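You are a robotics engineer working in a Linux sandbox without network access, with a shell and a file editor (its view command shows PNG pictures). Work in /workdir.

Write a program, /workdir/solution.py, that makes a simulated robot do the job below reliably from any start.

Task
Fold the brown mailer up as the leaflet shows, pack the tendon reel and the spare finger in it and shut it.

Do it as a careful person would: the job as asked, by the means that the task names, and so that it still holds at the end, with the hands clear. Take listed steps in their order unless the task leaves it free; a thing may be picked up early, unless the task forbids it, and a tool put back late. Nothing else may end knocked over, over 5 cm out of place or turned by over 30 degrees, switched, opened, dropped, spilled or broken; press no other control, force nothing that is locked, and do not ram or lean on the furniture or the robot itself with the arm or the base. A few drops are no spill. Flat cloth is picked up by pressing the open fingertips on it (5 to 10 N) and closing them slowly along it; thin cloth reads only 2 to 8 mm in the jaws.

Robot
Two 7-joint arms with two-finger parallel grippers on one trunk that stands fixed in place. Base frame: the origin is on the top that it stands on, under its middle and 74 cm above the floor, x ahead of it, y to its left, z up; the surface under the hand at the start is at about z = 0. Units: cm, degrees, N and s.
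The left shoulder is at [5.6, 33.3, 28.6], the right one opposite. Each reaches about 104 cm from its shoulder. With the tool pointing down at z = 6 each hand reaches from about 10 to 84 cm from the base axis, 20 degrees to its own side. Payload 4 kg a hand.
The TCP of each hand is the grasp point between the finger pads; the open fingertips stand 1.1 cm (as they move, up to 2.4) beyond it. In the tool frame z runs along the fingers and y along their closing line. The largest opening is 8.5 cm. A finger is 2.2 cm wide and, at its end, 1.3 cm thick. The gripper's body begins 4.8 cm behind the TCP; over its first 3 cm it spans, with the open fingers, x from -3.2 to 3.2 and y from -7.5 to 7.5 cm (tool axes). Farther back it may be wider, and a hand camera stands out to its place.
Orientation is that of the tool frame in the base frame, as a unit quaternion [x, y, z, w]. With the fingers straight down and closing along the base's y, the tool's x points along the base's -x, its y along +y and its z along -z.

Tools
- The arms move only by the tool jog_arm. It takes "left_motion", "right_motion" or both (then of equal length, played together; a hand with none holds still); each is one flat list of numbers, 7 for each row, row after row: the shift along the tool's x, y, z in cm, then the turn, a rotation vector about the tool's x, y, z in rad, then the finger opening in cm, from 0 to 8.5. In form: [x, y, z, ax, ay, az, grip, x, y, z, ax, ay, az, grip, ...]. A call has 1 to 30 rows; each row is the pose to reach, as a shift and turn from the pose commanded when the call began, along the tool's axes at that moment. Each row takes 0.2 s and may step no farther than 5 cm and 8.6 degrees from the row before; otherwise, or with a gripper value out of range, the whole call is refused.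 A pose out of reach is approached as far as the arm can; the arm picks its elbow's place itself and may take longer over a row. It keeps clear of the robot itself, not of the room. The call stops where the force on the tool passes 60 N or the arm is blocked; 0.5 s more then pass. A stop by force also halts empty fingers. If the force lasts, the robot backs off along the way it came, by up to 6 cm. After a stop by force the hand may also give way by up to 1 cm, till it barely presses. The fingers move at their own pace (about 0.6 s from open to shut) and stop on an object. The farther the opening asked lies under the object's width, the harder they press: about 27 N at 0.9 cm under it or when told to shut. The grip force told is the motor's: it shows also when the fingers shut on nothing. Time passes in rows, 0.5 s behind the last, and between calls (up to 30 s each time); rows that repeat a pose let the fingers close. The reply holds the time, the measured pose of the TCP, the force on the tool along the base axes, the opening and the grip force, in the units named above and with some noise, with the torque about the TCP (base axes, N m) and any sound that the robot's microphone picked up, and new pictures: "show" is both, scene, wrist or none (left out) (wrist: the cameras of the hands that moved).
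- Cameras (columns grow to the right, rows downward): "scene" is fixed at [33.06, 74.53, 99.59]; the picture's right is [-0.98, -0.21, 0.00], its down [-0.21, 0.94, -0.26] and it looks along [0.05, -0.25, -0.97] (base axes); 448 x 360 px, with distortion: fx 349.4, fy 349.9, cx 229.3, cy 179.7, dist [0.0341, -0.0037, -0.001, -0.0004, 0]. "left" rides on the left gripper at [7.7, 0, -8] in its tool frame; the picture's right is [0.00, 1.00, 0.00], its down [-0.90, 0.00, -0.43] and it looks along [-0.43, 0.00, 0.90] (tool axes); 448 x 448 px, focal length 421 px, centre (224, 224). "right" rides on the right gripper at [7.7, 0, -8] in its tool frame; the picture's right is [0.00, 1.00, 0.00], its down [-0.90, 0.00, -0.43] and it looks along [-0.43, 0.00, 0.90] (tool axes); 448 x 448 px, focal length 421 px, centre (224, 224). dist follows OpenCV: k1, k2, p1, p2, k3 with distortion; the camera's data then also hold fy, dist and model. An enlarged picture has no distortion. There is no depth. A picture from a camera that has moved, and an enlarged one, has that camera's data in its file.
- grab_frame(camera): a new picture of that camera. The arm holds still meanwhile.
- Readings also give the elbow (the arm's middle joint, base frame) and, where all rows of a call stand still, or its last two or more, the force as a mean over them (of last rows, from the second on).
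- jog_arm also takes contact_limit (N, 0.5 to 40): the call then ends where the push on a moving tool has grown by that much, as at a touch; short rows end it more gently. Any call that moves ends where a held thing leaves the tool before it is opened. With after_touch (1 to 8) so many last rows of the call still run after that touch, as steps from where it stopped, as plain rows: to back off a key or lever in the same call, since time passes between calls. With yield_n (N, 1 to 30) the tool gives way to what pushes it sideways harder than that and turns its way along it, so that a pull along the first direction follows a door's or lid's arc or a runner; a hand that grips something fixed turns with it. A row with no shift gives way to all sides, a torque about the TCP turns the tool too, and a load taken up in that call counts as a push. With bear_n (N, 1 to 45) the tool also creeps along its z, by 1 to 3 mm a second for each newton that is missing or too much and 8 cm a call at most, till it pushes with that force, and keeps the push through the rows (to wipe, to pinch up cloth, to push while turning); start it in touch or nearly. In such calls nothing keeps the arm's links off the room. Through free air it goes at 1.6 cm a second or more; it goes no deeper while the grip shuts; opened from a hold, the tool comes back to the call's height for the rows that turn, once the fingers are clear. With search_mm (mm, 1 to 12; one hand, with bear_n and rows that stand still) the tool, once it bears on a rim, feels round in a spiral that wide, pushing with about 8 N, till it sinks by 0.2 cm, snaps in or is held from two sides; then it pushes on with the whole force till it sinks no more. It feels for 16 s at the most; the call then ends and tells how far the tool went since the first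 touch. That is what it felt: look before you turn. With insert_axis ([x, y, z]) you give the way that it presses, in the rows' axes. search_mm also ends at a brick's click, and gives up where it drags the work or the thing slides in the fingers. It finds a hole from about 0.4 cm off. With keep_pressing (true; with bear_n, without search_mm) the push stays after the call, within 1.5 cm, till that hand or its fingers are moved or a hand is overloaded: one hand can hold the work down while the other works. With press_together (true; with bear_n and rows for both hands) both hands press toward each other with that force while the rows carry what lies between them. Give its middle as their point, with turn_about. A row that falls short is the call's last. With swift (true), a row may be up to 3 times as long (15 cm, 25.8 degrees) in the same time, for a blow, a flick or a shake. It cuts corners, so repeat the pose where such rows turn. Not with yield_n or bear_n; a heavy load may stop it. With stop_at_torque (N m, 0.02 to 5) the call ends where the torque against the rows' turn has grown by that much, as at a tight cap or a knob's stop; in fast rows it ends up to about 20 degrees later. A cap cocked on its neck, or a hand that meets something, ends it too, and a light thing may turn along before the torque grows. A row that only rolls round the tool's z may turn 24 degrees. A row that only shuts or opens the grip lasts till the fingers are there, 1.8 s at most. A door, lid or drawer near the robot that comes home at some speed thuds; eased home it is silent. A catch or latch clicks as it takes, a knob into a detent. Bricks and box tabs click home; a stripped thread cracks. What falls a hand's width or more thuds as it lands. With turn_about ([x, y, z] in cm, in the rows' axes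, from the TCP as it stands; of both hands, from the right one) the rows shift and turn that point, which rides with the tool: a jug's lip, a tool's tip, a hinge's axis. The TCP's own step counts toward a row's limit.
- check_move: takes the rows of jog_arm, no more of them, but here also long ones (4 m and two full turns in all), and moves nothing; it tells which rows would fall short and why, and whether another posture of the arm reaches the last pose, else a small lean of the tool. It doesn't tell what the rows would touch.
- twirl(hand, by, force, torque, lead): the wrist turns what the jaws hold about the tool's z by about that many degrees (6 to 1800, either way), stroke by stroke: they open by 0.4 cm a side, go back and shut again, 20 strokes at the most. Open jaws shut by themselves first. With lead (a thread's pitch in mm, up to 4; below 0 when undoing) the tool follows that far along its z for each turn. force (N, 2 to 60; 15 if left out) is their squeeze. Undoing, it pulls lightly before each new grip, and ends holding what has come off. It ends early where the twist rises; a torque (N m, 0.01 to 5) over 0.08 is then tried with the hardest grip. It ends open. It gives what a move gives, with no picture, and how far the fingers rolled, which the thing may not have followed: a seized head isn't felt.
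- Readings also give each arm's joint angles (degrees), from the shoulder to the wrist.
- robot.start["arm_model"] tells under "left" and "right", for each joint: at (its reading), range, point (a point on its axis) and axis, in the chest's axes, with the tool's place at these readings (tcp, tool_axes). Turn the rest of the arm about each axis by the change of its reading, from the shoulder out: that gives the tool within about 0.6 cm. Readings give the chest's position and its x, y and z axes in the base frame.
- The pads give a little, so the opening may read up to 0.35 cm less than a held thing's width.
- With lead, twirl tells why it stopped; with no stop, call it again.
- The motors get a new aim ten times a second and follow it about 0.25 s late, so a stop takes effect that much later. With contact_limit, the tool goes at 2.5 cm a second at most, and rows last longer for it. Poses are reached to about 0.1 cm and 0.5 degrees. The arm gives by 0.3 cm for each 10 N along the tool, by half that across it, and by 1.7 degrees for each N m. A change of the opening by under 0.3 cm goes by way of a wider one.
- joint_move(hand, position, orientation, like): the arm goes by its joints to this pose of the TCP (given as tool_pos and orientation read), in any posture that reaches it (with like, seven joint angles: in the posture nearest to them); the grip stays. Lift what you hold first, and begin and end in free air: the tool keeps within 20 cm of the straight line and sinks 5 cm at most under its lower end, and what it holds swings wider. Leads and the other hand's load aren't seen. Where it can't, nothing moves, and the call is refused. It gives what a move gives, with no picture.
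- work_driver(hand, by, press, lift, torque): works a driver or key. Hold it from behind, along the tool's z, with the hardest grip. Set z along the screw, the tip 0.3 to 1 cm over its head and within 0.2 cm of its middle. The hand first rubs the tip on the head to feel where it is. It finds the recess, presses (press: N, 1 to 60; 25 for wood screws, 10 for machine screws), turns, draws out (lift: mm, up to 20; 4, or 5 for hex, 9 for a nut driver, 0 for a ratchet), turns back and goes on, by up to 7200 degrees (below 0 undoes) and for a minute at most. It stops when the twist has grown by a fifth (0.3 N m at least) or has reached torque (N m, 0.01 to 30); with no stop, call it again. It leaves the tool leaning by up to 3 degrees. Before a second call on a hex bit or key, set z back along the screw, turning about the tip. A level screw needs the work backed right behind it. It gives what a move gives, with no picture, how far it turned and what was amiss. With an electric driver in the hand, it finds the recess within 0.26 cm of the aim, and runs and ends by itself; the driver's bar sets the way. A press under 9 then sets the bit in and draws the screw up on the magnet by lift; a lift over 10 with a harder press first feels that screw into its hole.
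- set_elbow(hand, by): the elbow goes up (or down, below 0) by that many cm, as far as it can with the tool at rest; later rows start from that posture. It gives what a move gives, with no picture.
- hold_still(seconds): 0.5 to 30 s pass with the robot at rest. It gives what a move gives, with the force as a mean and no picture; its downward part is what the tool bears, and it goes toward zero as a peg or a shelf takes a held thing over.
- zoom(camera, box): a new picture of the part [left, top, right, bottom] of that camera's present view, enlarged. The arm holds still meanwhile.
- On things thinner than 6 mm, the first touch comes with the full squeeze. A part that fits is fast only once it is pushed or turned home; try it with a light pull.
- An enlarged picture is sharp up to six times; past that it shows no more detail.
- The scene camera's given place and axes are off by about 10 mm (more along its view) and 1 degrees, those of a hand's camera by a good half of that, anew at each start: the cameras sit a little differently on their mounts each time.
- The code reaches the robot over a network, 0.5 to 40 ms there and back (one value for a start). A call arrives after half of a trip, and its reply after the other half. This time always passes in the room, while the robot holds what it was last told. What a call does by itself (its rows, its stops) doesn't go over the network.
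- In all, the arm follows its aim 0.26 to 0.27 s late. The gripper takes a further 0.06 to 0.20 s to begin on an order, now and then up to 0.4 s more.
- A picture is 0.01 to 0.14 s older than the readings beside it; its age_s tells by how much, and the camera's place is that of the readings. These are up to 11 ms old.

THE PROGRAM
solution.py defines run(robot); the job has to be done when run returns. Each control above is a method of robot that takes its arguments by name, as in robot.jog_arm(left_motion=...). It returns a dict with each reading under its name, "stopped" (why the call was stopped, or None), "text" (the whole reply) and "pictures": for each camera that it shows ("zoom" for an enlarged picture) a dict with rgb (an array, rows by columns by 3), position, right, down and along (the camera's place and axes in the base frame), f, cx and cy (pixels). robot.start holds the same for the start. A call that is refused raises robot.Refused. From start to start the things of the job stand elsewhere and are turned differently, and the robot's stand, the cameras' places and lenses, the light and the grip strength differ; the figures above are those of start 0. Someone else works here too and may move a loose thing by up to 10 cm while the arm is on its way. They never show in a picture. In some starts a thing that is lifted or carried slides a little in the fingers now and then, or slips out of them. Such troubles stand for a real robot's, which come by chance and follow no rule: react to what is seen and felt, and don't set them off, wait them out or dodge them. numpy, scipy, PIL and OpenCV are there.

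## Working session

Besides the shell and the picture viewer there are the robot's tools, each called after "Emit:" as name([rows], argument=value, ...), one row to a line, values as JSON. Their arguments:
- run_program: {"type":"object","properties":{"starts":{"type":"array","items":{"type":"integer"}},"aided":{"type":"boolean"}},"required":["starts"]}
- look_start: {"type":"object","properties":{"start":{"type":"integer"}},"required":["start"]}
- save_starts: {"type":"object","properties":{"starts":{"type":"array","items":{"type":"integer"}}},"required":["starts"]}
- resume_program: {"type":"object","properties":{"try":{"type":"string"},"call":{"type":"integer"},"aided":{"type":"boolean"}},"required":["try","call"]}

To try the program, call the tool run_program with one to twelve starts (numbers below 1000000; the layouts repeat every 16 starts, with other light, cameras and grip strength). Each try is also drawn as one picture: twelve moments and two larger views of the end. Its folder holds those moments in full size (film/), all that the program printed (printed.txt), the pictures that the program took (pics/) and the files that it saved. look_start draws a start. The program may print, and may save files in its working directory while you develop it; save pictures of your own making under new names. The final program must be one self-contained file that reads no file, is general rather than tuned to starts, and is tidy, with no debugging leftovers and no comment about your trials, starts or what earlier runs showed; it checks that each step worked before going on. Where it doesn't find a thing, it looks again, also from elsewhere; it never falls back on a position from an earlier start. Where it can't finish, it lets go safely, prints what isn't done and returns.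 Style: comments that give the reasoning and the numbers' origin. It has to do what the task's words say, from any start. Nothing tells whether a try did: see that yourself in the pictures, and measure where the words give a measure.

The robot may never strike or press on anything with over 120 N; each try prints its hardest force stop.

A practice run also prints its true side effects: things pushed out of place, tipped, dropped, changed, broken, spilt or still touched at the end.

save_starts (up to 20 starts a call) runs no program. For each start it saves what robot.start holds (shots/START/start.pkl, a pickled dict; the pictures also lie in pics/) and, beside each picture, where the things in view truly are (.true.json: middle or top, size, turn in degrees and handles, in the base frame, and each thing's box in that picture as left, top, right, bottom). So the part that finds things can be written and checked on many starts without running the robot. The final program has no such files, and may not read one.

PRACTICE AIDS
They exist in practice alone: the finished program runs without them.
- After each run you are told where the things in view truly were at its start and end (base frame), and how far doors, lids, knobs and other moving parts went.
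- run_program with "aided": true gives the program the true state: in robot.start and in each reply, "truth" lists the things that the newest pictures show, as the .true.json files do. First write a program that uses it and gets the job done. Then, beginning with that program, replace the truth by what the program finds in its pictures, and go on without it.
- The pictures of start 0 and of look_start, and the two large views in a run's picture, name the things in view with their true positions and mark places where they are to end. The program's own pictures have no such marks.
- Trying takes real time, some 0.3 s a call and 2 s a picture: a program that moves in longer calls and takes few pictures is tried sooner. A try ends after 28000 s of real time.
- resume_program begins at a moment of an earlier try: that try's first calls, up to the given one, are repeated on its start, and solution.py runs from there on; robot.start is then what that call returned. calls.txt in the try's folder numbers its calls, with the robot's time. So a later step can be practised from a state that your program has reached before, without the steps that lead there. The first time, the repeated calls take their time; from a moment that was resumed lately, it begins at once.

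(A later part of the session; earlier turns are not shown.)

Emit:
run_program(starts=[9], aided=true)

```text
start 9: the program ran to its end; ended at 75 s after 29 calls; force stops 0; side effects: wh mailer is still touched; picture: runs/027_start9/film.png
truly, at the start (base frame, cm): brown mailer middle [26.4, 39.6, 0.1], turned -158.0 degrees; tendon reel middle [55.7, 57.7, 0.9], turned -153.0 degrees; brown mailer inside top [26.6, 39.2, 0.3], turned -158.0 degrees; spare finger middle [52.3, 42.0, 1.0], turned 34.0 degrees; leaflet middle [59.7, 15.3, 13.3], turned -138.0 degrees; brown mailer tuck flap middle [35.5, 17.5, 0.1], turned to -0.0 degrees (shut 90.0, open 0.0); brown mailer left wall top middle [40.4, 45.3, 0.1], turned to -0.0 degrees (shut 90.0, open 0.0); brown mailer left outer wall middle [37.3, 44.0, 0.1], turned to -0.0 degrees (shut 90.0, open 0.0); brown mailer left front ear middle [33.3, 51.0, 0.1], turned to -0.0 degrees (shut 90.0, open 0.0); brown mailer left inner wall middle [43.4, 46.5, 0.1], turned to -0.0 degrees (shut 90.0, open 0.0); brown mailer left back ear middle [39.3, 36.2, 0.1], turned to 0.0 degrees (shut 90.0, open 0.0); brown mailer front wall middle [23.4, 47.1, 0.1], turned to 0.0 degrees (shut 90.0, open 0.0); brown mailer lid middle [32.6, 24.6, 0.1], turned to -0.0 degrees (shut 90.0, open 0.0); brown mailer back wall middle [29.5, 32.0, 0.1], turned to -0.0 degrees (shut 90.0, open 0.0); brown mailer left lid wing middle [41.8, 28.3, 0.1], turned to 0.0 degrees (shut 90.0, open 0.0); lid middle [68.6, 75.7, 27.4], turned -135.0 degrees
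truly, at the end (base frame, cm): brown mailer middle [15.9, 21.7, 0.1], turned -130.0 degrees; tendon reel middle [55.7, 57.7, 0.9], turned -153.0 degrees; brown mailer inside top [16.2, 21.4, 0.3], turned -130.0 degrees; spare finger middle [52.3, 42.0, 1.0], turned 34.0 degrees; brown mailer back wall middle [22.1, 16.4, 0.1], turned to 0.0 degrees (shut 90.0, open 0.0); brown mailer left back ear middle [28.9, 24.7, 0.1], turned to 0.0 degrees (shut 90.0, open 0.0); brown mailer right back ear middle [15.1, 8.4, 0.1], turned to 0.1 degrees (shut 90.0, open 0.0); brown mailer lid middle [28.3, 11.3, 0.1], turned to -0.0 degrees (shut 90.0, open 0.0); brown mailer front wall middle [9.7, 26.9, 0.1], turned to 0.1 degrees (shut 90.0, open 0.0); brown mailer left outer wall middle [23.5, 30.7, 0.1], turned to 0.0 degrees (shut 90.0, open 0.0); brown mailer right outer wall middle [8.3, 12.7, 0.1], turned to 0.0 degrees (shut 90.0, open 0.0); brown mailer left lid wing middle [34.7, 18.8, 0.1], turned to 0.0 degrees (shut 90.0, open 0.0); brown mailer right lid wing middle [21.9, 3.6, 0.1], turned to 0.0 degrees (shut 90.0, open 0.0); brown mailer left wall top middle [25.6, 33.2, 0.1], turned to 0.0 degrees (shut 90.0, open 0.0); brown mailer right wall top middle [6.2, 10.2, 0.1], turned to -0.0 degrees (shut 90.0, open 0.0); brown mailer left front ear middle [16.7, 35.0, 0.1], turned to 0.0 degrees (shut 90.0, open 0.0)
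truly, parts that move: brown mailer tuck flap turns from 90 (shut) to 0 (open) degrees: -0 at the start, -0 to 0.3 on the way, 0.3 at the end; brown mailer left wall top turns from 90 (shut) to 0 (open) degrees: -0 at the start, -0 to -0 on the way, 0 at the end; brown mailer left outer wall turns from 90 (shut) to 0 (open) degrees: -0 at the start, -0 to -0 on the way, 0 at the end; brown mailer left front ear turns from 90 (shut) to 0 (open) degrees: -0 at the start, -0 to -0 on the way, 0 at the end; brown mailer left inner wall turns from 90 (shut) to 0 (open) degrees: -0 at the start, -0 to -0 on the way, 0 at the end; brown mailer left back ear turns from 90 (shut) to 0 (open) degrees: 0 at the start, 0 to 0 on the way, 0 at the end; brown mailer front wall turns from 90 (shut) to 0 (open) degrees: 0 at the start, 0 to 0.2 on the way, 0.1 at the end; brown mailer lid turns from 90 (shut) to 0 (open) degrees: -0 at the start, -0 to -0 on the way, -0 at the end
-0.09762024309419226 right [  24.4   11.6 -158. ] 30.48528137423857
  site error [  3.88 -12.77] 28.0
-7.858066463470459 right [  15.9   21.7 -130. ] 0.0
call 22
-90 0 0 7   ~ right hand out of reach, approached as far as the arm can: row 1 (row 1: the arm would meet the other arm; short by 0.4 cm and 0.0 degrees)
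-90 0 0 the right hand did not get where it was sent (out of reach)
-90 0 10 7-90 0 10 no free way for the right hand
-90 7 0 7   ~ right hand out of reach, approached as far as the arm can: row 1 (row 1: the arm would meet the other arm; short by 2.5 cm and 2.0 degrees)
-90 7 0 the right hand did not get where it was sent (out of reach)
-90 14 0 7   ~ right hand out of reach, approached as far as the arm can: row 1 (row 1: the arm would meet the other arm; short by 1.4 cm and 1.0 degrees)
-90 14 0 the right hand did not get where it was sent (out of reach)
-90 14 0 10   ~ right hand out of reach, approached as far as the arm can: row 1 (row 1: the arm would meet the other arm; short by 1.3 cm and 1.0 degrees)
-90 14 0 the right hand did not get where it was sent (out of reach)
-90 14 10 7   ~ right hand out of reach, approached as far as the arm can: row 1 (row 1: the arm would meet the other arm; short by 1.4 cm and 0.0 degrees)
-90 14 10 the right hand did not get where it was sent (out of reach)
-90 28 0 7   ~ right hand out of reach, approached as far as the arm can: row 1 (row 1: the arm would meet the other arm; short by 2.6 cm and 3.0 degrees)
-90 28 0 the right hand did not get where it was sent (out of reach)
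0 0 0 70 0 0 no free way for the right hand
0 14 0 70 14 0 no free way for the right hand
0 0 10 70 0 10 no free way for the right hand
```

```bash
cd /workdir && wc -l src/*.py dev/*.py
```

```text
  285 src/a_core.py
  377 src/b_strokes.py
  289 src/c_plan.py
   76 src/d_arms.py
  241 src/g_job.py
   64 dev/aid.py
   20 dev/diag.py
   19 dev/e1.py
   19 dev/e2.py
   35 dev/e3.py
   12 dev/e4.py
   23 dev/e5.py
   16 dev/e6.py
   20 dev/gm.py
   11 dev/kin.py
    7 dev/lay.py
  122 dev/lib0.py
    8 dev/m1.py
   12 dev/m2.py
   27 dev/m3.py
   24 dev/m4.py
   23 dev/off.py
   13 dev/rect.py
   10 dev/tables.py
 1753 total
```

```bash
cd /workdir && cat src/a_core.py
```

```text
"""Fold the brown mailer as its leaflet shows, pack the reel and the spare finger, and shut it.

One hand holds the card while the other bends one crease at a time.  Every bend is a stroke
written in the mailer's own frame; a small planner picks the hand, its lean and the hold, and
slides the card to a better place on the table when nothing fits where it lies.
Units: cm, degrees, N, s.
"""
import functools
import itertools
from collections import namedtuple

import cv2
import numpy as np
from scipy import ndimage, optimize, sparse
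from scipy.sparse.csgraph import dijkstra
from scipy.spatial.transform import Rotation

X, Y, Z = np.eye(3)
HANDS = ('left', 'right')
OTHER = {'left': 'right', 'right': 'left'}
SIGN = {'left': -1, 'right': 1}          # of the mailer's sides, along its own X


class Trouble(Exception):
    """A step cannot be done or did not work."""


# ---------------------------------------------------------------------------- small geometry

def norm(v):
    return np.sqrt((np.asarray(v) ** 2).sum(-1))


def unit(v):
    return np.asarray(v, float) / norm(v)[..., None]


def rot(axis, degrees):
    """Rotation matrices about one axis; degrees may be an array."""
    x, y, z = unit(axis)
    cross = np.array([[0, -z, y], [z, 0, -x], [-y, x, 0]])
    a = np.radians(degrees)[..., None, None]
    return np.eye(3) + np.sin(a) * cross + (1 - np.cos(a)) * (cross @ cross)


def apply(R, v):
    return (R @ np.asarray(v, float)[..., None])[..., 0]


def rotvec(R):
    return Rotation.from_matrix(R).as_rotvec()


def wrap(degrees):
    return (np.asarray(degrees) + 180) % 360 - 180


def heading(v):
    return np.degrees(np.arctan2(v[..., 1], v[..., 0]))


def ramp(x, start, end):
    """0 before start, 1 after end, linear between."""
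    return float(np.clip((x - start) / (end - start), 0, 1))


def upright(yaw):
    """The tool pointing straight down, its x (the camera's side) towards this heading."""
    return rot(Z, yaw) @ np.diag([1., -1., -1.])


def leaned(R, towards, degrees):
    """The tool R with its wrist leaned towards a level direction."""
    return rot((-towards[1], towards[0], 0), degrees) @ R


def to_world(site, points):
    """Mailer frame to base frame; a site is the mailer's (x, y, yaw)."""
    return np.asarray(points, float) @ rot(Z, site[2]).T + [site[0], site[1], 0]


# ---------------------------------------------------------------------------- the card
# Mailer frame: origin under the middle of the base, +Y towards the lid, +X to its right.
# The outline and the creases were measured in rectified close-ups of the flat blank.

CARD = 0.24                               # thickness; the creases lie at half of it
HALF_X, HALF_Y, HEIGHT = 8.7, 5.1, 6.05   # creases round the base, and the walls' height
LID, TUCK, WING_X, EAR_X = 10.0, 5.5, 7.75, 8.4
SIDE_END = 21.25                          # free edge of an inner wall in the flat blank
Panel = namedtuple('Panel', 'parent crease out outline')   # out: from the crease, when flat


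def _panels():
    def both(half):
        return np.array(half + [(-x, y) for x, y in half[::-1]])

    panels = {
        'base': Panel(None, 0, Y, both([(8.7, -5.1), (8.7, 5.1)])),
        'front wall': Panel('base', 5.1, -Y, both([(8.4, -11.15), (8.4, -5.1)])),
        'back wall': Panel('base', 5.1, Y, both([(8.4, 5.1), (8.4, 11.15)])),
        'lid': Panel('back wall', 11.15, Y, both([(7.75, 11.15), (7.75, 21.15)])),
        'tuck flap': Panel('lid', 21.15, Y, both([(7.3, 21.15), (7.3, 24.4), (6.65, 26.0), (5.0, 26.65)])),
    }
    ear = np.array([(8.4, 5.4), (13.15, 5.4), (13.15, 9.4), (10.7, 10.9), (8.4, 11.0)])
    wing = np.array([(7.75, 11.4), (8.6, 11.5), (10.7, 12.9), (13.0, 15.6), (13.0, 18.8), (7.75, 20.6)])
    for side, s in SIGN.items():
        for name, parent, crease, outline in (
                ('front ear', 'front wall', EAR_X, ear * [1, -1]),
                ('back ear', 'back wall', EAR_X, ear),
                ('lid wing', 'lid', WING_X, wing),
                ('outer wall', 'base', 8.7, [(8.7, -5.2), (14.75, -5.2), (14.75, 5.2), (8.7, 5.2)]),
                ('wall top', f'{side} outer wall', 14.75, [(14.75, -4.9), (15.35, -4.9), (15.35, 4.9), (14.75, 4.9)]),
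                ('inner wall', f'{side} wall top', 15.35, [(15.35, -4.85), (21.25, -4.65), (21.25, 4.65), (15.35, 4.85)])):
            panels[f'{side} {name}'] = Panel(parent, crease, s * X, np.array(outline) * [s, 1])
    return panels


PANELS = _panels()


def along_outline(outline, spacing):
    """Points round a closed polygon, about so far apart."""
    ends = np.roll(outline, -1, 0)
    return np.concatenate([np.linspace(a, b, int(np.ceil(norm(b - a) / spacing)), endpoint=False)
                           for a, b in zip(outline, ends)])


def within(outline, points, margin=0.):
    contour = outline.astype('f4')
    return np.array([cv2.pointPolygonTest(contour, (float(x), float(y)), True) > margin for x, y in points], bool)


def _dots(outline):
    """Rim and face of a panel as points, closer together than the hand's thinnest link (1.3)."""
    low, high = outline.min(0), outline.max(0)
    grid = np.mgrid[low[0]:high[0]:1.1, low[1]:high[1]:1.1].reshape(2, -1).T
    return np.concatenate([along_outline(outline, 0.8), grid[within(outline, grid, 0.4)]])


DOTS = {name: _dots(panel.outline) for name, panel in PANELS.items()}


@functools.lru_cache(maxsize=4096)
def _hinge(name, degrees):
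    out, crease = PANELS[name].out, PANELS[name].crease
    turn = rot(np.cross(out, Z), degrees)
    pivot = out * crease + Z * CARD / 2
    return turn, pivot - turn @ pivot


def placement(name, folds):
    """(R, t) that take a panel from the flat blank to where these fold angles put it."""
    R, t = np.eye(3), np.zeros(3)
    while name != 'base':
        if folds.get(name):
            turn, shift = _hinge(name, float(folds[name]))
            R, t = turn @ R, turn @ t + shift
        name = PANELS[name].parent
    return R, t


def on_panel(name, flat, folds, level=CARD / 2):
    """Where points of the flat blank are; level 0 is the outer face and CARD the inner one."""
    R, t = placement(name, folds)
    flat = np.asarray(flat, float)
    return flat @ R[:, :2].T + R[:, 2] * level + t


def raised_dots(folds, names=PANELS):
    """Points of the card that stand above the table, in the mailer frame."""
    dots = np.concatenate([on_panel(name, DOTS[name], folds) for name in names])
    return np.concatenate([dots[dots[:, 2] > 0.5], [[0, 0, -99]]])


# ---------------------------------------------------------------------------- hand and arm
# Sizes in the tool frame, from side views of the gripper and from touching the table with it.

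PAD_X, PAD_Y = 1.1, 0.72                  # half width and thickness of a fingertip
OPEN = 8.5
Pose = namedtuple('Pose', 'p R grip')


def tip_z(grip):
    """How far the fingertips stand beyond the TCP; they swing back as they open."""
    return np.interp(grip, [0, 2, 4, 6, 8.5], [2.4, 2.43, 2.25, 1.87, 1.09])


@functools.lru_cache(maxsize=256)
def hand_boxes(grip):
    """The hand as boxes (x0, x1, |y|0, |y|1, z0, z1); the first two are the finger's end."""
    t, h = tip_z(grip), grip / 2
    return np.array([
        (-1.1, 1.1, h, h + 0.72, t - 3.7, t),                    # pad
        (-0.8, 0.8, h + 0.6, h + 1.4, t - 3.6, t - 0.55),        # back of the finger
        (-1.95, 1.95, h + 0.1, h + 1.7, t - 4.8, t - 3.3),       # its joint
        (-0.8, 0.8, h + 1.4, h + 3.1, t - 5.7, t - 4.1),         # its lever
        (-1.95, 1.95, h * 0.7, h + 1.3, -6.5, t - 4.6),          # inner link
        (-1.3, 1.3, 6.0, 7.45, -6.5, -2.9),                      # outer link: stays out when shut
        (-1.95, 1.95, -1, 2.8, -6.5, -4.8),                      # palm
        (-1.95, 1.95, -1, 7.0, -9.7, -6.3),
        (-5.3, 0, -1, 1.6, -12.5, -8.3),                         # plug
        (-4.0, 4.0, -1, 4.0, -31, -9.5),                         # body and wrist
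        (4.0, 10.6, -1, 1.6, -13, -8.0),                         # hand camera
        (3.0, 8.4, -1, 4.9, -17.5, -13.8)])                      # the wrist's own camera housing


def hand_gap(pose, dots, parts=slice(None)):
    """Least distance, axis by axis, from some parts of the hand to a set of points."""
    q = ((dots - pose.p) @ pose.R).astype('f4')
    q[:, 1] = abs(q[:, 1])
    q = q[(abs(q[:, 0] - 2.6) < 11) & (q[:, 1] < 10.5) & (q[:, 2] < 5.5)].T[:, :, None]
    if not q.size:
        return 3.
    b = hand_boxes(pose.grip)[parts].T.astype('f4')
    return min(3., float(np.maximum(b[0::2, None] - q, q - b[1::2, None]).max(0).min()))


def lowest_link(pose):
    """Height of the hand's lowest point other than the fingers' ends."""
    b = hand_boxes(pose.grip)[2:]
    x, y, z = pose.R[2]
    return pose.p[2] + ((b[:, :2] * x).min(1) - b[:, 3] * abs(y) + (b[:, 4:] * z).min(1)).min()


# The same hand as balls (x, y, z, radius) for the rougher tests against the room and the other arm.
BALLS = np.array([(0, s * y, z, r) for s in (1, -1)
                  for y, z, r in ((0.6, 1.0, 1.3), (1.2, -2.0, 2.2), (6.7, -4.0, 1.5), (5.8, -7.6, 2.4))]
                 + [(0, 0, -7, 3.4), (-0.6, 0, -11.5, 5.0), (8.5, 0, -10.2, 2.6), (6, 2.6, -15.6, 2.9),
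                    (6, -2.6, -15.6, 2.9), (0, 0, -18, 4.5), (0, 0, -24.5, 4.9), (0, 0, -31, 6.0)])
BALL_SPREAD = np.zeros((len(BALLS), 3))
BALL_SPREAD[[0, 1, 4, 5], 1] = 0.5, 0.5, -0.5, -0.5             # the fingers' balls move with the opening
LINK_RADII = np.array([5.3] * 10)
ARM_RADII = np.concatenate([BALLS[:, 3], LINK_RADII])

# The arm, from robot.start['arm_model']: shoulder, upper arm, forearm, wrist centre to TCP.
SHOULDER = {'left': np.array([6, 33, 28.58]), 'right': np.array([6, -33, 28.58])}
UPPER_ARM, FOREARM, WRIST = 42.08, 31.43, 30.95


def hand_balls(p, R, grip):
    local = BALLS[:, :3] + np.asarray(grip)[..., None, None] * BALL_SPREAD
    return p[..., None, :] + local @ np.swapaxes(R, -1, -2)


def posture(hand, p, R):
    """Elbow, wrist and ease of the arm with its elbow up, as the robot carries it.

    Ease is the least margin to a joint's limit, in cm or in steps of 3 to 5 degrees; it is
    negative where the pose should not be asked for.
    """
    axis = R[..., 2]
    wrist = p - WRIST * axis
    span = norm(wrist - SHOULDER[hand])
    towards = (wrist - SHOULDER[hand]) / span[..., None]
    level = norm(towards[..., :2]) + 1e-9
    cosine = np.clip((UPPER_ARM ** 2 + span ** 2 - FOREARM ** 2) / (2 * UPPER_ARM * span), -1, 1)
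    up = (Z - towards * towards[..., 2:]) / level[..., None]
    elbow = SHOULDER[hand] + UPPER_ARM * (towards * cosine[..., None] + up * np.sqrt(1 - cosine ** 2)[..., None])
    fore = np.einsum('...i,...ij->...j', unit(wrist - elbow), R)     # the forearm in tool axes
    bend = np.degrees(np.arccos(np.clip(fore[..., 2], -1, 1)))       # joint 6
    roll = heading(fore)                                             # joint 7
    sideways = (towards[..., 0] * axis[..., 1] - towards[..., 1] * axis[..., 0]) / level
    under = (unit(wrist - elbow) * up).sum(-1) * (axis * towards).sum(-1) \
        - (unit(wrist - elbow) * towards).sum(-1) * (axis * up).sum(-1)
    twist = np.degrees(np.arctan2(abs(sideways), under))             # joint 5
    ease = np.minimum.reduce([71.5 - span, span - 25.5, span * level - 12,
                              (113 - bend) / 3, (bend - 14) / 3, (160 - abs(roll)) / 4, (110 - twist) / 5,
                              (165 - abs(heading(towards))) / 5])
    return elbow, wrist, ease


def arm_balls(hand, p, R, grip, elbow=None):
    """Centres of the balls of hand, forearm and upper arm (ARM_RADII), and the arm's ease."""
    usual, wrist, ease = posture(hand, p, R)
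    elbow = (usual if elbow is None else elbow)[..., None, :]
    fore = elbow + (wrist[..., None, :] - elbow) * np.linspace(0, 0.8, 5)[:, None]
    upper = SHOULDER[hand] + (elbow - SHOULDER[hand]) * np.linspace(0.17, 0.83, 5)[:, None]
    return np.concatenate([hand_balls(p, R, grip), fore, upper], -2), ease


def balls_gap(a, a_radii, b, b_radii):
    """Least gap between two sets of balls; leading axes broadcast."""
    squared = (a ** 2).sum(-1)[..., :, None] + (b ** 2).sum(-1)[..., None, :] - 2 * a @ np.swapaxes(b, -1, -2)
    return (np.sqrt(np.maximum(squared, 0)) - a_radii[:, None] - b_radii).min((-1, -2))
```

```bash
cd /workdir && cat src/b_strokes.py
```

```text
# ---------------------------------------------------------------------------- holds
# The blank weighs a quarter of a newton, so the second hand has to hold it for every bend.
# Two fingertips set apart keep it from pivoting.

Hold = namedtuple('Hold', 'kind side pose hover')


def backed_off(pose, by):
    return pose._replace(p=pose.p - pose.R[:, 2] * by)


def press(kind, side, spot, yaw, lean, grip):
    """Both fingertips on a spot of the card; the tool leans about the line through them."""
    R = upright(yaw)
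    R = leaned(R, R[:, 0], lean)
    tip = np.array(spot, float) + Z * PAD_X * abs(np.sin(np.radians(lean)))
    pose = Pose(tip - R[:, 2] * tip_z(grip), R, grip)
    return Hold(kind, side, pose, pose._replace(p=pose.p + Z * 2.5 - R[:, 2] * 2.5))


def _holds():
    holds = []
    leans = (-38, -20, 0, 20, 35)
    # One tip on the base, behind the reach of the overbent front wall, yet far enough from the
    # back crease that lifting the wall (3 N) cannot prise the base up.
    for x, angle, turn, lean in itertools.product((-6.5, 0, 6.5), range(0, 181, 30), (-90, 90), leans):
        spot = np.array([x, 2.0, CARD]) + rot(Z, angle) @ X * 3.5
        if abs(spot[0]) <= 6.6:
            holds.append(press('base', None, spot, angle + turn, lean, 6.3))
    for side, s in SIGN.items():
        for yaw, lean in itertools.product(range(0, 360, 30), leans):
            grip = 5 + 1.8 * np.cos(np.radians(yaw)) ** 2        # the flap is wider than it is long
            holds.append(press('flap', side, (17.7 * s, 0, CARD), yaw, lean, grip))
        for yaw, lean in itertools.product((0, 180), (0, 15, 30, 45)):
            R = leaned(upright(yaw), s * X, lean)
            for x in (2.5, 4, 5.5):                               # beside the thumb notch
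                pose = Pose(np.array([x * s, -HALF_Y, 3.0]) - R[:, 2] * tip_z(0), R, 4.2)
                holds.append(Hold('pinch', side, pose, backed_off(pose._replace(p=pose.p - Y * 0.6), 7)))
        # On top of a finished side: the tips lie across its outer edge and leave the wing room to pass.
        for yaw, lean, y in itertools.product((0, 180), (18, 30, 42), (-1, -2)):
            R = leaned(upright(yaw), s * X, lean)
            slope = R[:, 0] * np.sign(R[0, 0]) * s
            tip = np.array([(HALF_X + CARD / 2) * s, y, HEIGHT + CARD]) + slope * (PAD_X - 0.5 / abs(slope[0]))
            pose = Pose(tip - R[:, 2] * tip_z(4), R, 4)
            holds.append(Hold('rim', side, pose, pose._replace(p=pose.p + Z * 1.5 + s * X * 2.5)))
    return holds


HOLDS = _holds()


# ---------------------------------------------------------------------------- strokes
# A crease gives elastically up to 13 degrees, yields at 1 N cm for each cm of its length, and
# when let go keeps 0.56 of the largest bend.  So a flap that is to stand near 90 degrees is
# bent to about 145.  A stroke is a list of (pose of the tool, fold angles meanwhile).

KEEPS = 0.56
TIP_CORNERS = np.array([(i * x, j * y, z) for i in (1, -1) for j in (1, -1)
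                        for x, y, z in ((PAD_X, PAD_Y, 2.4), (0.8, 1.4, 1.85))])


def low_corner(R, out, grip=0):
    """From the TCP to the lowest point of the fingertips' side that faces against `out`."""
    across = int(np.argmax(abs(out @ R[:, :2])))
    half = np.array([PAD_X, grip / 2 + PAD_Y])
    corner = -half * np.sign(R[2, :2].round(3))
    corner[across] = -half[across] * np.sign(out @ R[:, across])
    return R @ np.append(corner, tip_z(grip))


def pushing(name, flat, folds, R):
    """The shut fingers just touching the outer face of a panel at a point of it."""
    normal = -placement(name, folds)[0][:, 2]
    corners = TIP_CORNERS @ R.T
    height = corners @ normal
    weights = np.exp((height.min() - height) / 0.35)             # hands over smoothly between corners
    offset = weights @ corners / weights.sum()
    return Pose(on_panel(name, flat, folds, 0) - offset + normal * (offset @ normal - height.min()), R, 0)


Lift = namedtuple('Lift', 'out length push top')
LIFTS = {'front wall': Lift(-Y, HEIGHT, 7, 40), 'back wall': Lift(Y, HEIGHT + LID + TUCK, 3, 29),
         'left': Lift(-X, SIDE_END - HALF_X, 3.5, 32), 'right': Lift(X, SIDE_END - HALF_X, 3.5, 32)}
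ON_PAD = 1.5                              # how far above the fingertip a raised edge is to ride


def swung(lift, angle, preload=0):
    """How a flap's free edge moves as the flap turns up, less a push towards its crease."""
    along = lift.out * np.cos(np.radians(angle)) + Z * np.sin(np.radians(angle))
    return along * (lift.length - preload) - lift.out * lift.length


def first_lift(lift, touching, folds):
    """The poses that start a flat flap: over the table beside its edge, on it, at the edge, and up."""
    beside = touching.p + lift.out * 1.3
    return [(touching._replace(p=p), folds) for p in (beside + Z * 3.5, beside, touching.p, touching.p + swung(lift, lift.top))]


def wall_stroke(name, folds, x, camera, sideways, forward):
    """Raise the front or the back wall by its free edge and overbend it.

    A fingertip pressed against the edge takes it along an arc by friction.  Once the wall is
    steep, the tip pushes its face.  The back wall is led by the far end of the lid, whose own
    creases feel less torque.
    """
    lift, front = LIFTS[name], name == 'front wall'
    R = leaned(leaned(upright(camera), X, sideways), -lift.out, forward)
    touching = Pose(lift.out * (HALF_Y + lift.length) + X * x - low_corner(R, lift.out), R, 0)
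    furthest = 143 if front else 146                              # further, the ears are bent backwards
    first = np.degrees(np.arcsin((ON_PAD + 0.2) / lift.length))

    def at(angle, preload=0.):
        steep = ramp(angle, 80 + forward, 95 + forward)
        inward = ON_PAD * steep + (0 if front else 9 * ramp(angle, 95 + forward, furthest - 4))
        p = touching.p + swung(lift, angle, preload + inward) + R[:, 2] * ON_PAD * (1 - steep) + Z * 0.2 * steep
        return touching._replace(p=p), {**folds, name: angle}

    def pressed(angle):
        return at(angle, (0.35 if front else 0.3 + 0.3 * ramp(angle, first, 30)) * ramp(angle, 65, 40))

    rest = {**folds, name: KEEPS * furthest}
    back = [at(angle)[0] for angle in np.arange(furthest - 8, 61, -8)]
    away = back[-1]._replace(p=back[-1].p + lift.out * 1.0 + Z * 5)
    return (first_lift(lift, touching, folds) + [at(first, -1.0), pressed(first), pressed(first)]
            + [pressed(angle) for angle in np.arange(first + 2, furthest, 7 if front else 5)] + [at(furthest)] * 5
            + [(pose, {**folds, name: max(rest[name], furthest - 8 * k - 8)}) for k, pose in enumerate(back)]
            + [(away, rest)])


def flap_stroke(name, folds, yaw, outward, forward, twist, height=0):
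    """Push an ear or a wing round its upright crease with the shut fingers.

    Ears are pushed low down, where the force has little leverage on their soft wall.  The path
    on a wing spirals inwards, so that friction takes the push off the lid's crease.
    """
    panel = PANELS[name]
    inward = Y if 'front' in name else -Y
    wing = 'wing' in name
    furthest = 158 if wing else 128
    R = leaned(leaned(upright(yaw), panel.out, outward), inward, forward)
    axis = np.cross(panel.out, inward)

    rest = KEEPS * furthest

    def at(angle, pressing=True):
        radius = 4.3 - 0.8 * ramp(angle, 0, 60) if wing else 3.5
        flat = (panel.out[0] * (panel.crease + radius), 17.0 if wing else -inward[1] * (HALF_Y + height))
        now = {**folds, name: angle}
        if pressing and not wing:                                 # the wall gives a little under the push
            now[panel.parent] += 12 * np.cos(np.radians(angle))
        return pushing(name, flat, now, rot(axis, twist * angle) @ R), {**now, name: angle if pressing else max(angle, rest)}

    start = at(0, False)[0]
    start = start._replace(p=start.p - inward * 1.5)
    back = [at(angle, False) for angle in np.arange(furthest - 12, rest - 22, -12)]
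    return ([(backed_off(start, 5), folds), (start, folds)]
            + [at(angle) for angle in [*range(0, furthest, 10)] + [furthest] * 5]
            + back + [(backed_off(back[-1][0], 6), back[-1][1])])


def side_stroke(side, folds, y, camera, lean):
    """Raise a side, roll its inner wall over the ears and squeeze until the tab clicks home.

    An outer wall cannot be overbent, so it is never let go.  The jaws are half open; the free
    edge sits in the step on the back of the leading finger, which steers it up and over.  By then
    the other finger has come down outside the wall, and shutting the jaws finishes the fold.
    """
    s = SIGN[side]
    out = s * X
    outer, top, inner = (f'{side} {part}' for part in ('outer wall', 'wall top', 'inner wall'))
    R = leaned(upright(camera), Y, lean)
    grip = 5.4

    def state(raised, rolled):
        ears = {f'{side} {end} ear': max(folds[f'{side} {end} ear'], raised) for end in ('front', 'back')}
        return {**folds, **ears, outer: raised, top: rolled / 2, inner: rolled / 2}

    touching = Pose(out * SIDE_END + Y * y - low_corner(R, out, grip), R, grip)

    def leading(raised, rolled, preload=0.):
        """First the back of the leading finger bears on the edge, then its tip on the face."""
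        now = state(raised, rolled)
        steep = ramp(raised + rolled, 90, 135)
        point = on_panel(inner, (s * (SIDE_END - preload - ON_PAD * steep), y), now, 0)
        return Pose(point + (R[:, 2] * ON_PAD + out * 0.68) * (1 - steep) - low_corner(R, out, grip), R, grip), now

    def straddling(opening, height, slack, rolled):
        corner = low_corner(R, out, opening)
        centre = HALF_X + CARD / 2 + slack - max(opening, 0.84) / 2
        return Pose(np.array([s * centre, y - corner[1], height - corner[2]]), R, opening), state(90, rolled)

    path = first_lift(LIFTS[side], touching, folds) + [leading(8, 0, -1.0), leading(8, 0, 0.3), leading(8, 0, 0.3)]
    path += [leading(a, 16 * ramp(a, 8, 28), 0.3 * ramp(a, 65, 40)) for a in range(10, 91, 5)]
    path += [leading(90, rolled) for rolled in range(18, 91, 9)]
    path += [straddling(*row) for row in ((grip, 5.4, 0.6, 100), (grip, 4.4, 0.6, 112), (5.0, 3.6, 0.5, 122),
                                          (4.2, 3.2, 0.4, 132), (3.4, 3.0, 0.3, 143), (2.6, 3.0, 0.3, 154),
                                          (1.8, 3.0, 0.2, 166), (1.2, 3.0, 0.1, 174))]
    path += [straddling(0, 3.0, 0, 180)] * 5
    opened = straddling(3.0, 3.0, 1.08, 180)
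    return path + [opened] * 3 + [(backed_off(opened[0], 7), opened[1])]


def tuck_stroke(folds, x, camera, sideways):
    """Bend the tuck flap by pressing on its top edge and leading that forward and down.

    The force then points at the lid's own crease, which stays unbent.
    """
    R = leaned(upright(camera), X, sideways)
    corner = low_corner(R, -Y)
    furthest = 140
    rest = KEEPS * furthest

    def at(angle, preload):
        now = {**folds, 'tuck flap': angle}
        on_edge = ramp(angle, 95, 75)                             # before that, mid-pad lies on the edge
        flat = (x, 21.15 + TUCK - preload - PAD_X * (1 - on_edge))
        return Pose(on_panel('tuck flap', flat, now, CARD / 2 * ramp(angle, 30, 0)) + Y * PAD_X * on_edge - corner, R, 0), now

    touching = at(0, 0)[0]
    path = [(touching._replace(p=touching.p + Z * height), folds) for height in (4, 1.2, 0)]
    path += [at(0, 0.15)] * 2 + [at(a, 0.2 + 0.2 * ramp(a, 5, 20) * ramp(a, 80, 50)) for a in range(4, furthest, 8)]
    path += [at(furthest, 0)] * 5
    path += [(at(a, 0)[0], {**folds, 'tuck flap': max(a, rest)}) for a in range(furthest - 12, 85, -12)]
    return path + [(path[-1][0]._replace(p=path[-1][0].p + Z * 7), {**folds, 'tuck flap': rest})]


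def shut_stroke(folds, x, camera, sideways):
    """Bring the lid down with one finger while the other keeps the tuck flap bent.

    The flap's edge only clears the front wall when it is bent past 107 degrees, more than it
    keeps by itself.  Lid and flap form a roof, and the jaws squeeze its two slopes.
    """
    R = leaned(upright(camera), X, sideways)

    def at(lid, tuck, reach, grip):
        """The rear fingertip's inner edge lies on the lid, `reach` from its crease."""
        now = {**folds, 'lid': lid, 'tuck flap': tuck}
        corner = R @ [-PAD_X * np.sign(round(R[2, 0], 3)), 0, tip_z(grip)] + Y * grip / 2
        return Pose(on_panel('lid', (x, 11.15 + reach), now, 0) - corner, R, grip), now

    loose = folds['tuck flap']
    start = at(0, loose, 7.8, OPEN)[0]
    start = start._replace(p=start.p + Y * 1.3)
    path = [(start._replace(p=start.p + Z * 7), folds), (start, folds)]
    path += [at(lid, loose, 7.8, OPEN) for lid in range(0, 41, 8)] + [at(40, loose, 7.8, g) for g in (7.4, 6.3, 5.2, 5.2)]
    path += [at(*row, 5.2) for row in ((43, 90, 7.0), (46, 103, 6.2), (49, 114, 5.2), (52, 121, 4.4), (56, 122, 4.2),
                                       (60, 120, 4.4), (64, 118, 4.6), (68, 116, 4.8))]
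    path += [at(68, 104, 4.8, g) for g in (6.3, 7.4, OPEN, OPEN)]
    path += [at(lid, 172 - lid if lid < 82 else 90, reach, OPEN) for lid, reach in ((73, 5), (78, 5.4), (83, 6), (87, 6.6), (90, 7))]
    shut = path[-1][1]
    return path + [path[-1]] * 4 + [(path[-1][0]._replace(p=path[-1][0].p + Z * 5), shut)]


# ---------------------------------------------------------------------------- steps

def some(items, count):
    """So many items spread evenly over a list, with both of its ends."""
    return [items[k] for k in np.linspace(0, len(items) - 1, count).round().astype(int)]


def stacked(poses):
    return Pose(*(np.array(part, float) for part in zip(*poses)))


class Step:
    """One bend, with all the strokes and holds that keep clear of the card and of each other."""

    def __init__(self, kind, subject, folds, touched, make, choices, may_hold):
        self.kind, self.subject, self.before = kind, subject, folds
        self.touched, self.make, self.choices, self.may_hold = touched, make, list(choices), may_hold
        self.after = make(*self.choices[0])[-1][1]
        self.strokes = None

    def prepare(self):
        if self.strokes is not None:
            return self
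        states = [folds for _, folds in self.make(*self.choices[0])]
        keys = sorted({0, 1, *some(range(2, len(states)), 14)})
        others = [name for name in PANELS if name not in self.touched]
        dots = {k: (raised_dots(states[k], self.touched), raised_dots(states[k], others)) for k in keys}
        self.strokes, room = [], []
        for choice in self.choices:
            stroke = [pose for pose, _ in self.make(*choice)]
            gap = 9
            for k in keys:
                # The links may graze the flap that is being pushed; it gives way.
                gap = min(gap, hand_gap(stroke[k], dots[k][0], slice(2, None)) + 0.6,
                          hand_gap(stroke[k], dots[k][1]), lowest_link(stroke[k]) - CARD)
                if gap < 0.3:
                    break
            else:
                self.strokes.append(stroke)
                room.append(gap)
        self.stroke_room = np.array(room)
        self.keys = stacked([stacked(some(stroke, 9)) for stroke in self.strokes])

        swept = np.concatenate([part for k in keys for part in dots[k]])
        self.holds, room = [], []
        for hold in filter(self.may_hold, HOLDS):
            gripped = {'pinch': ['front wall'], 'rim': [f'{hold.side} {part}' for part in (
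                'outer wall', 'wall top', 'inner wall', 'front ear', 'back ear')]}.get(hold.kind, [])
            rest = np.concatenate([raised_dots(states[k], set(PANELS) - set(gripped)) for k in keys]) if gripped else swept
            gap = min(hand_gap(hold.pose, swept, slice(2, None)), hand_gap(hold.pose, rest, slice(0, 2)) + 0.2,
                      hand_gap(hold.hover, np.concatenate(dots[0])), lowest_link(hold.pose) - CARD)
            if gap >= 0.3:
                self.holds.append(hold)
                room.append(gap)
        self.hold_room = np.array(room)
        self.hold_poses = stacked([hold.pose for hold in self.holds])
        holder = hand_balls(*self.hold_poses)[:, None]
        self.apart = np.array([balls_gap(hand_balls(*stacked(some(stroke, 16))), BALLS[:, 3], holder, BALLS[:, 3]).min(1)
                               for stroke in self.strokes])
        return self


def wall_step(name, folds):
    front = name == 'front wall'
    choices = itertools.product((-5.5, -3, 3, 5.5) if front else (-3.5, 3.5), (-90, 90), (0, -14, 14, -28, 28), (0, 10))
    touched = [name] if front else [name, 'lid', 'tuck flap']
    return Step('wall', name, folds, touched, lambda *choice: wall_stroke(name, folds, *choice), choices,
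                lambda hold: hold.kind == ('base' if front else 'flap'))


def ear_step(side, end, folds):
    name = f'{side} {end} ear'
    choices = itertools.product(range(0, 360, 45), (0, 18, 36, 50), (0, -15, 15), (0, 0.35), (1.6, 2.6))
    return Step('ear', name, folds, [name], lambda *choice: flap_stroke(name, folds, *choice), choices,
                lambda hold: hold.kind == 'flap')


def side_step(side, folds):
    touched = [f'{side} {part}' for part in ('outer wall', 'wall top', 'inner wall', 'front ear', 'back ear')]
    choices = itertools.product((-2.2, 2.2), (-90, 90), (0, -12, 12, -24, -36))
    return Step('side', side, folds, touched, lambda *choice: side_stroke(side, folds, *choice), choices,
                lambda hold: hold.kind == 'pinch')


def wing_step(side, folds):
    name = f'{side} lid wing'
    choices = itertools.product(range(0, 360, 45), (0, 20, 40), (0, 15, 30, 45), (0, 0.3, 0.6))
    return Step('wing', name, folds, [name], lambda *choice: flap_stroke(name, folds, *choice), choices,
                lambda hold: hold.kind in ('pinch', 'rim'))


def tuck_step(folds):
    choices = itertools.product((-3.5, 0, 3.5), (-90, 90), (0, -12, 12, -24, 24))
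    return Step('tuck', 'tuck flap', folds, ['tuck flap'], lambda *choice: tuck_stroke(folds, *choice), choices,
                lambda hold: hold.kind in ('pinch', 'rim'))


def shut_step(folds):
    choices = itertools.product((-2.5, 0, 2.5), (0, 180), (0, -12, 12, -24, 24))
    return Step('shut', 'lid', folds, ['lid', 'tuck flap', 'front wall'], lambda *choice: shut_stroke(folds, *choice),
                choices, lambda hold: hold.kind == 'rim')


def leaflet_steps():
    """The bends in the leaflet's order; the packing comes before the first wing."""
    steps = []

    def add(make, *arguments):
        steps.append(make(*arguments, steps[-1].after if steps else {}))

    add(wall_step, 'front wall')
    add(wall_step, 'back wall')
    for side, end in itertools.product(SIGN, ('back', 'front')):
        add(ear_step, side, end)
    for side in SIGN:
        add(side_step, side)
    steps[-1].after = {**steps[-1].after, 'front wall': 90, 'back wall': 90}   # the ears pull them upright
    for side in SIGN:
        add(wing_step, side)
    add(tuck_step)
    add(shut_step)
    return steps
```

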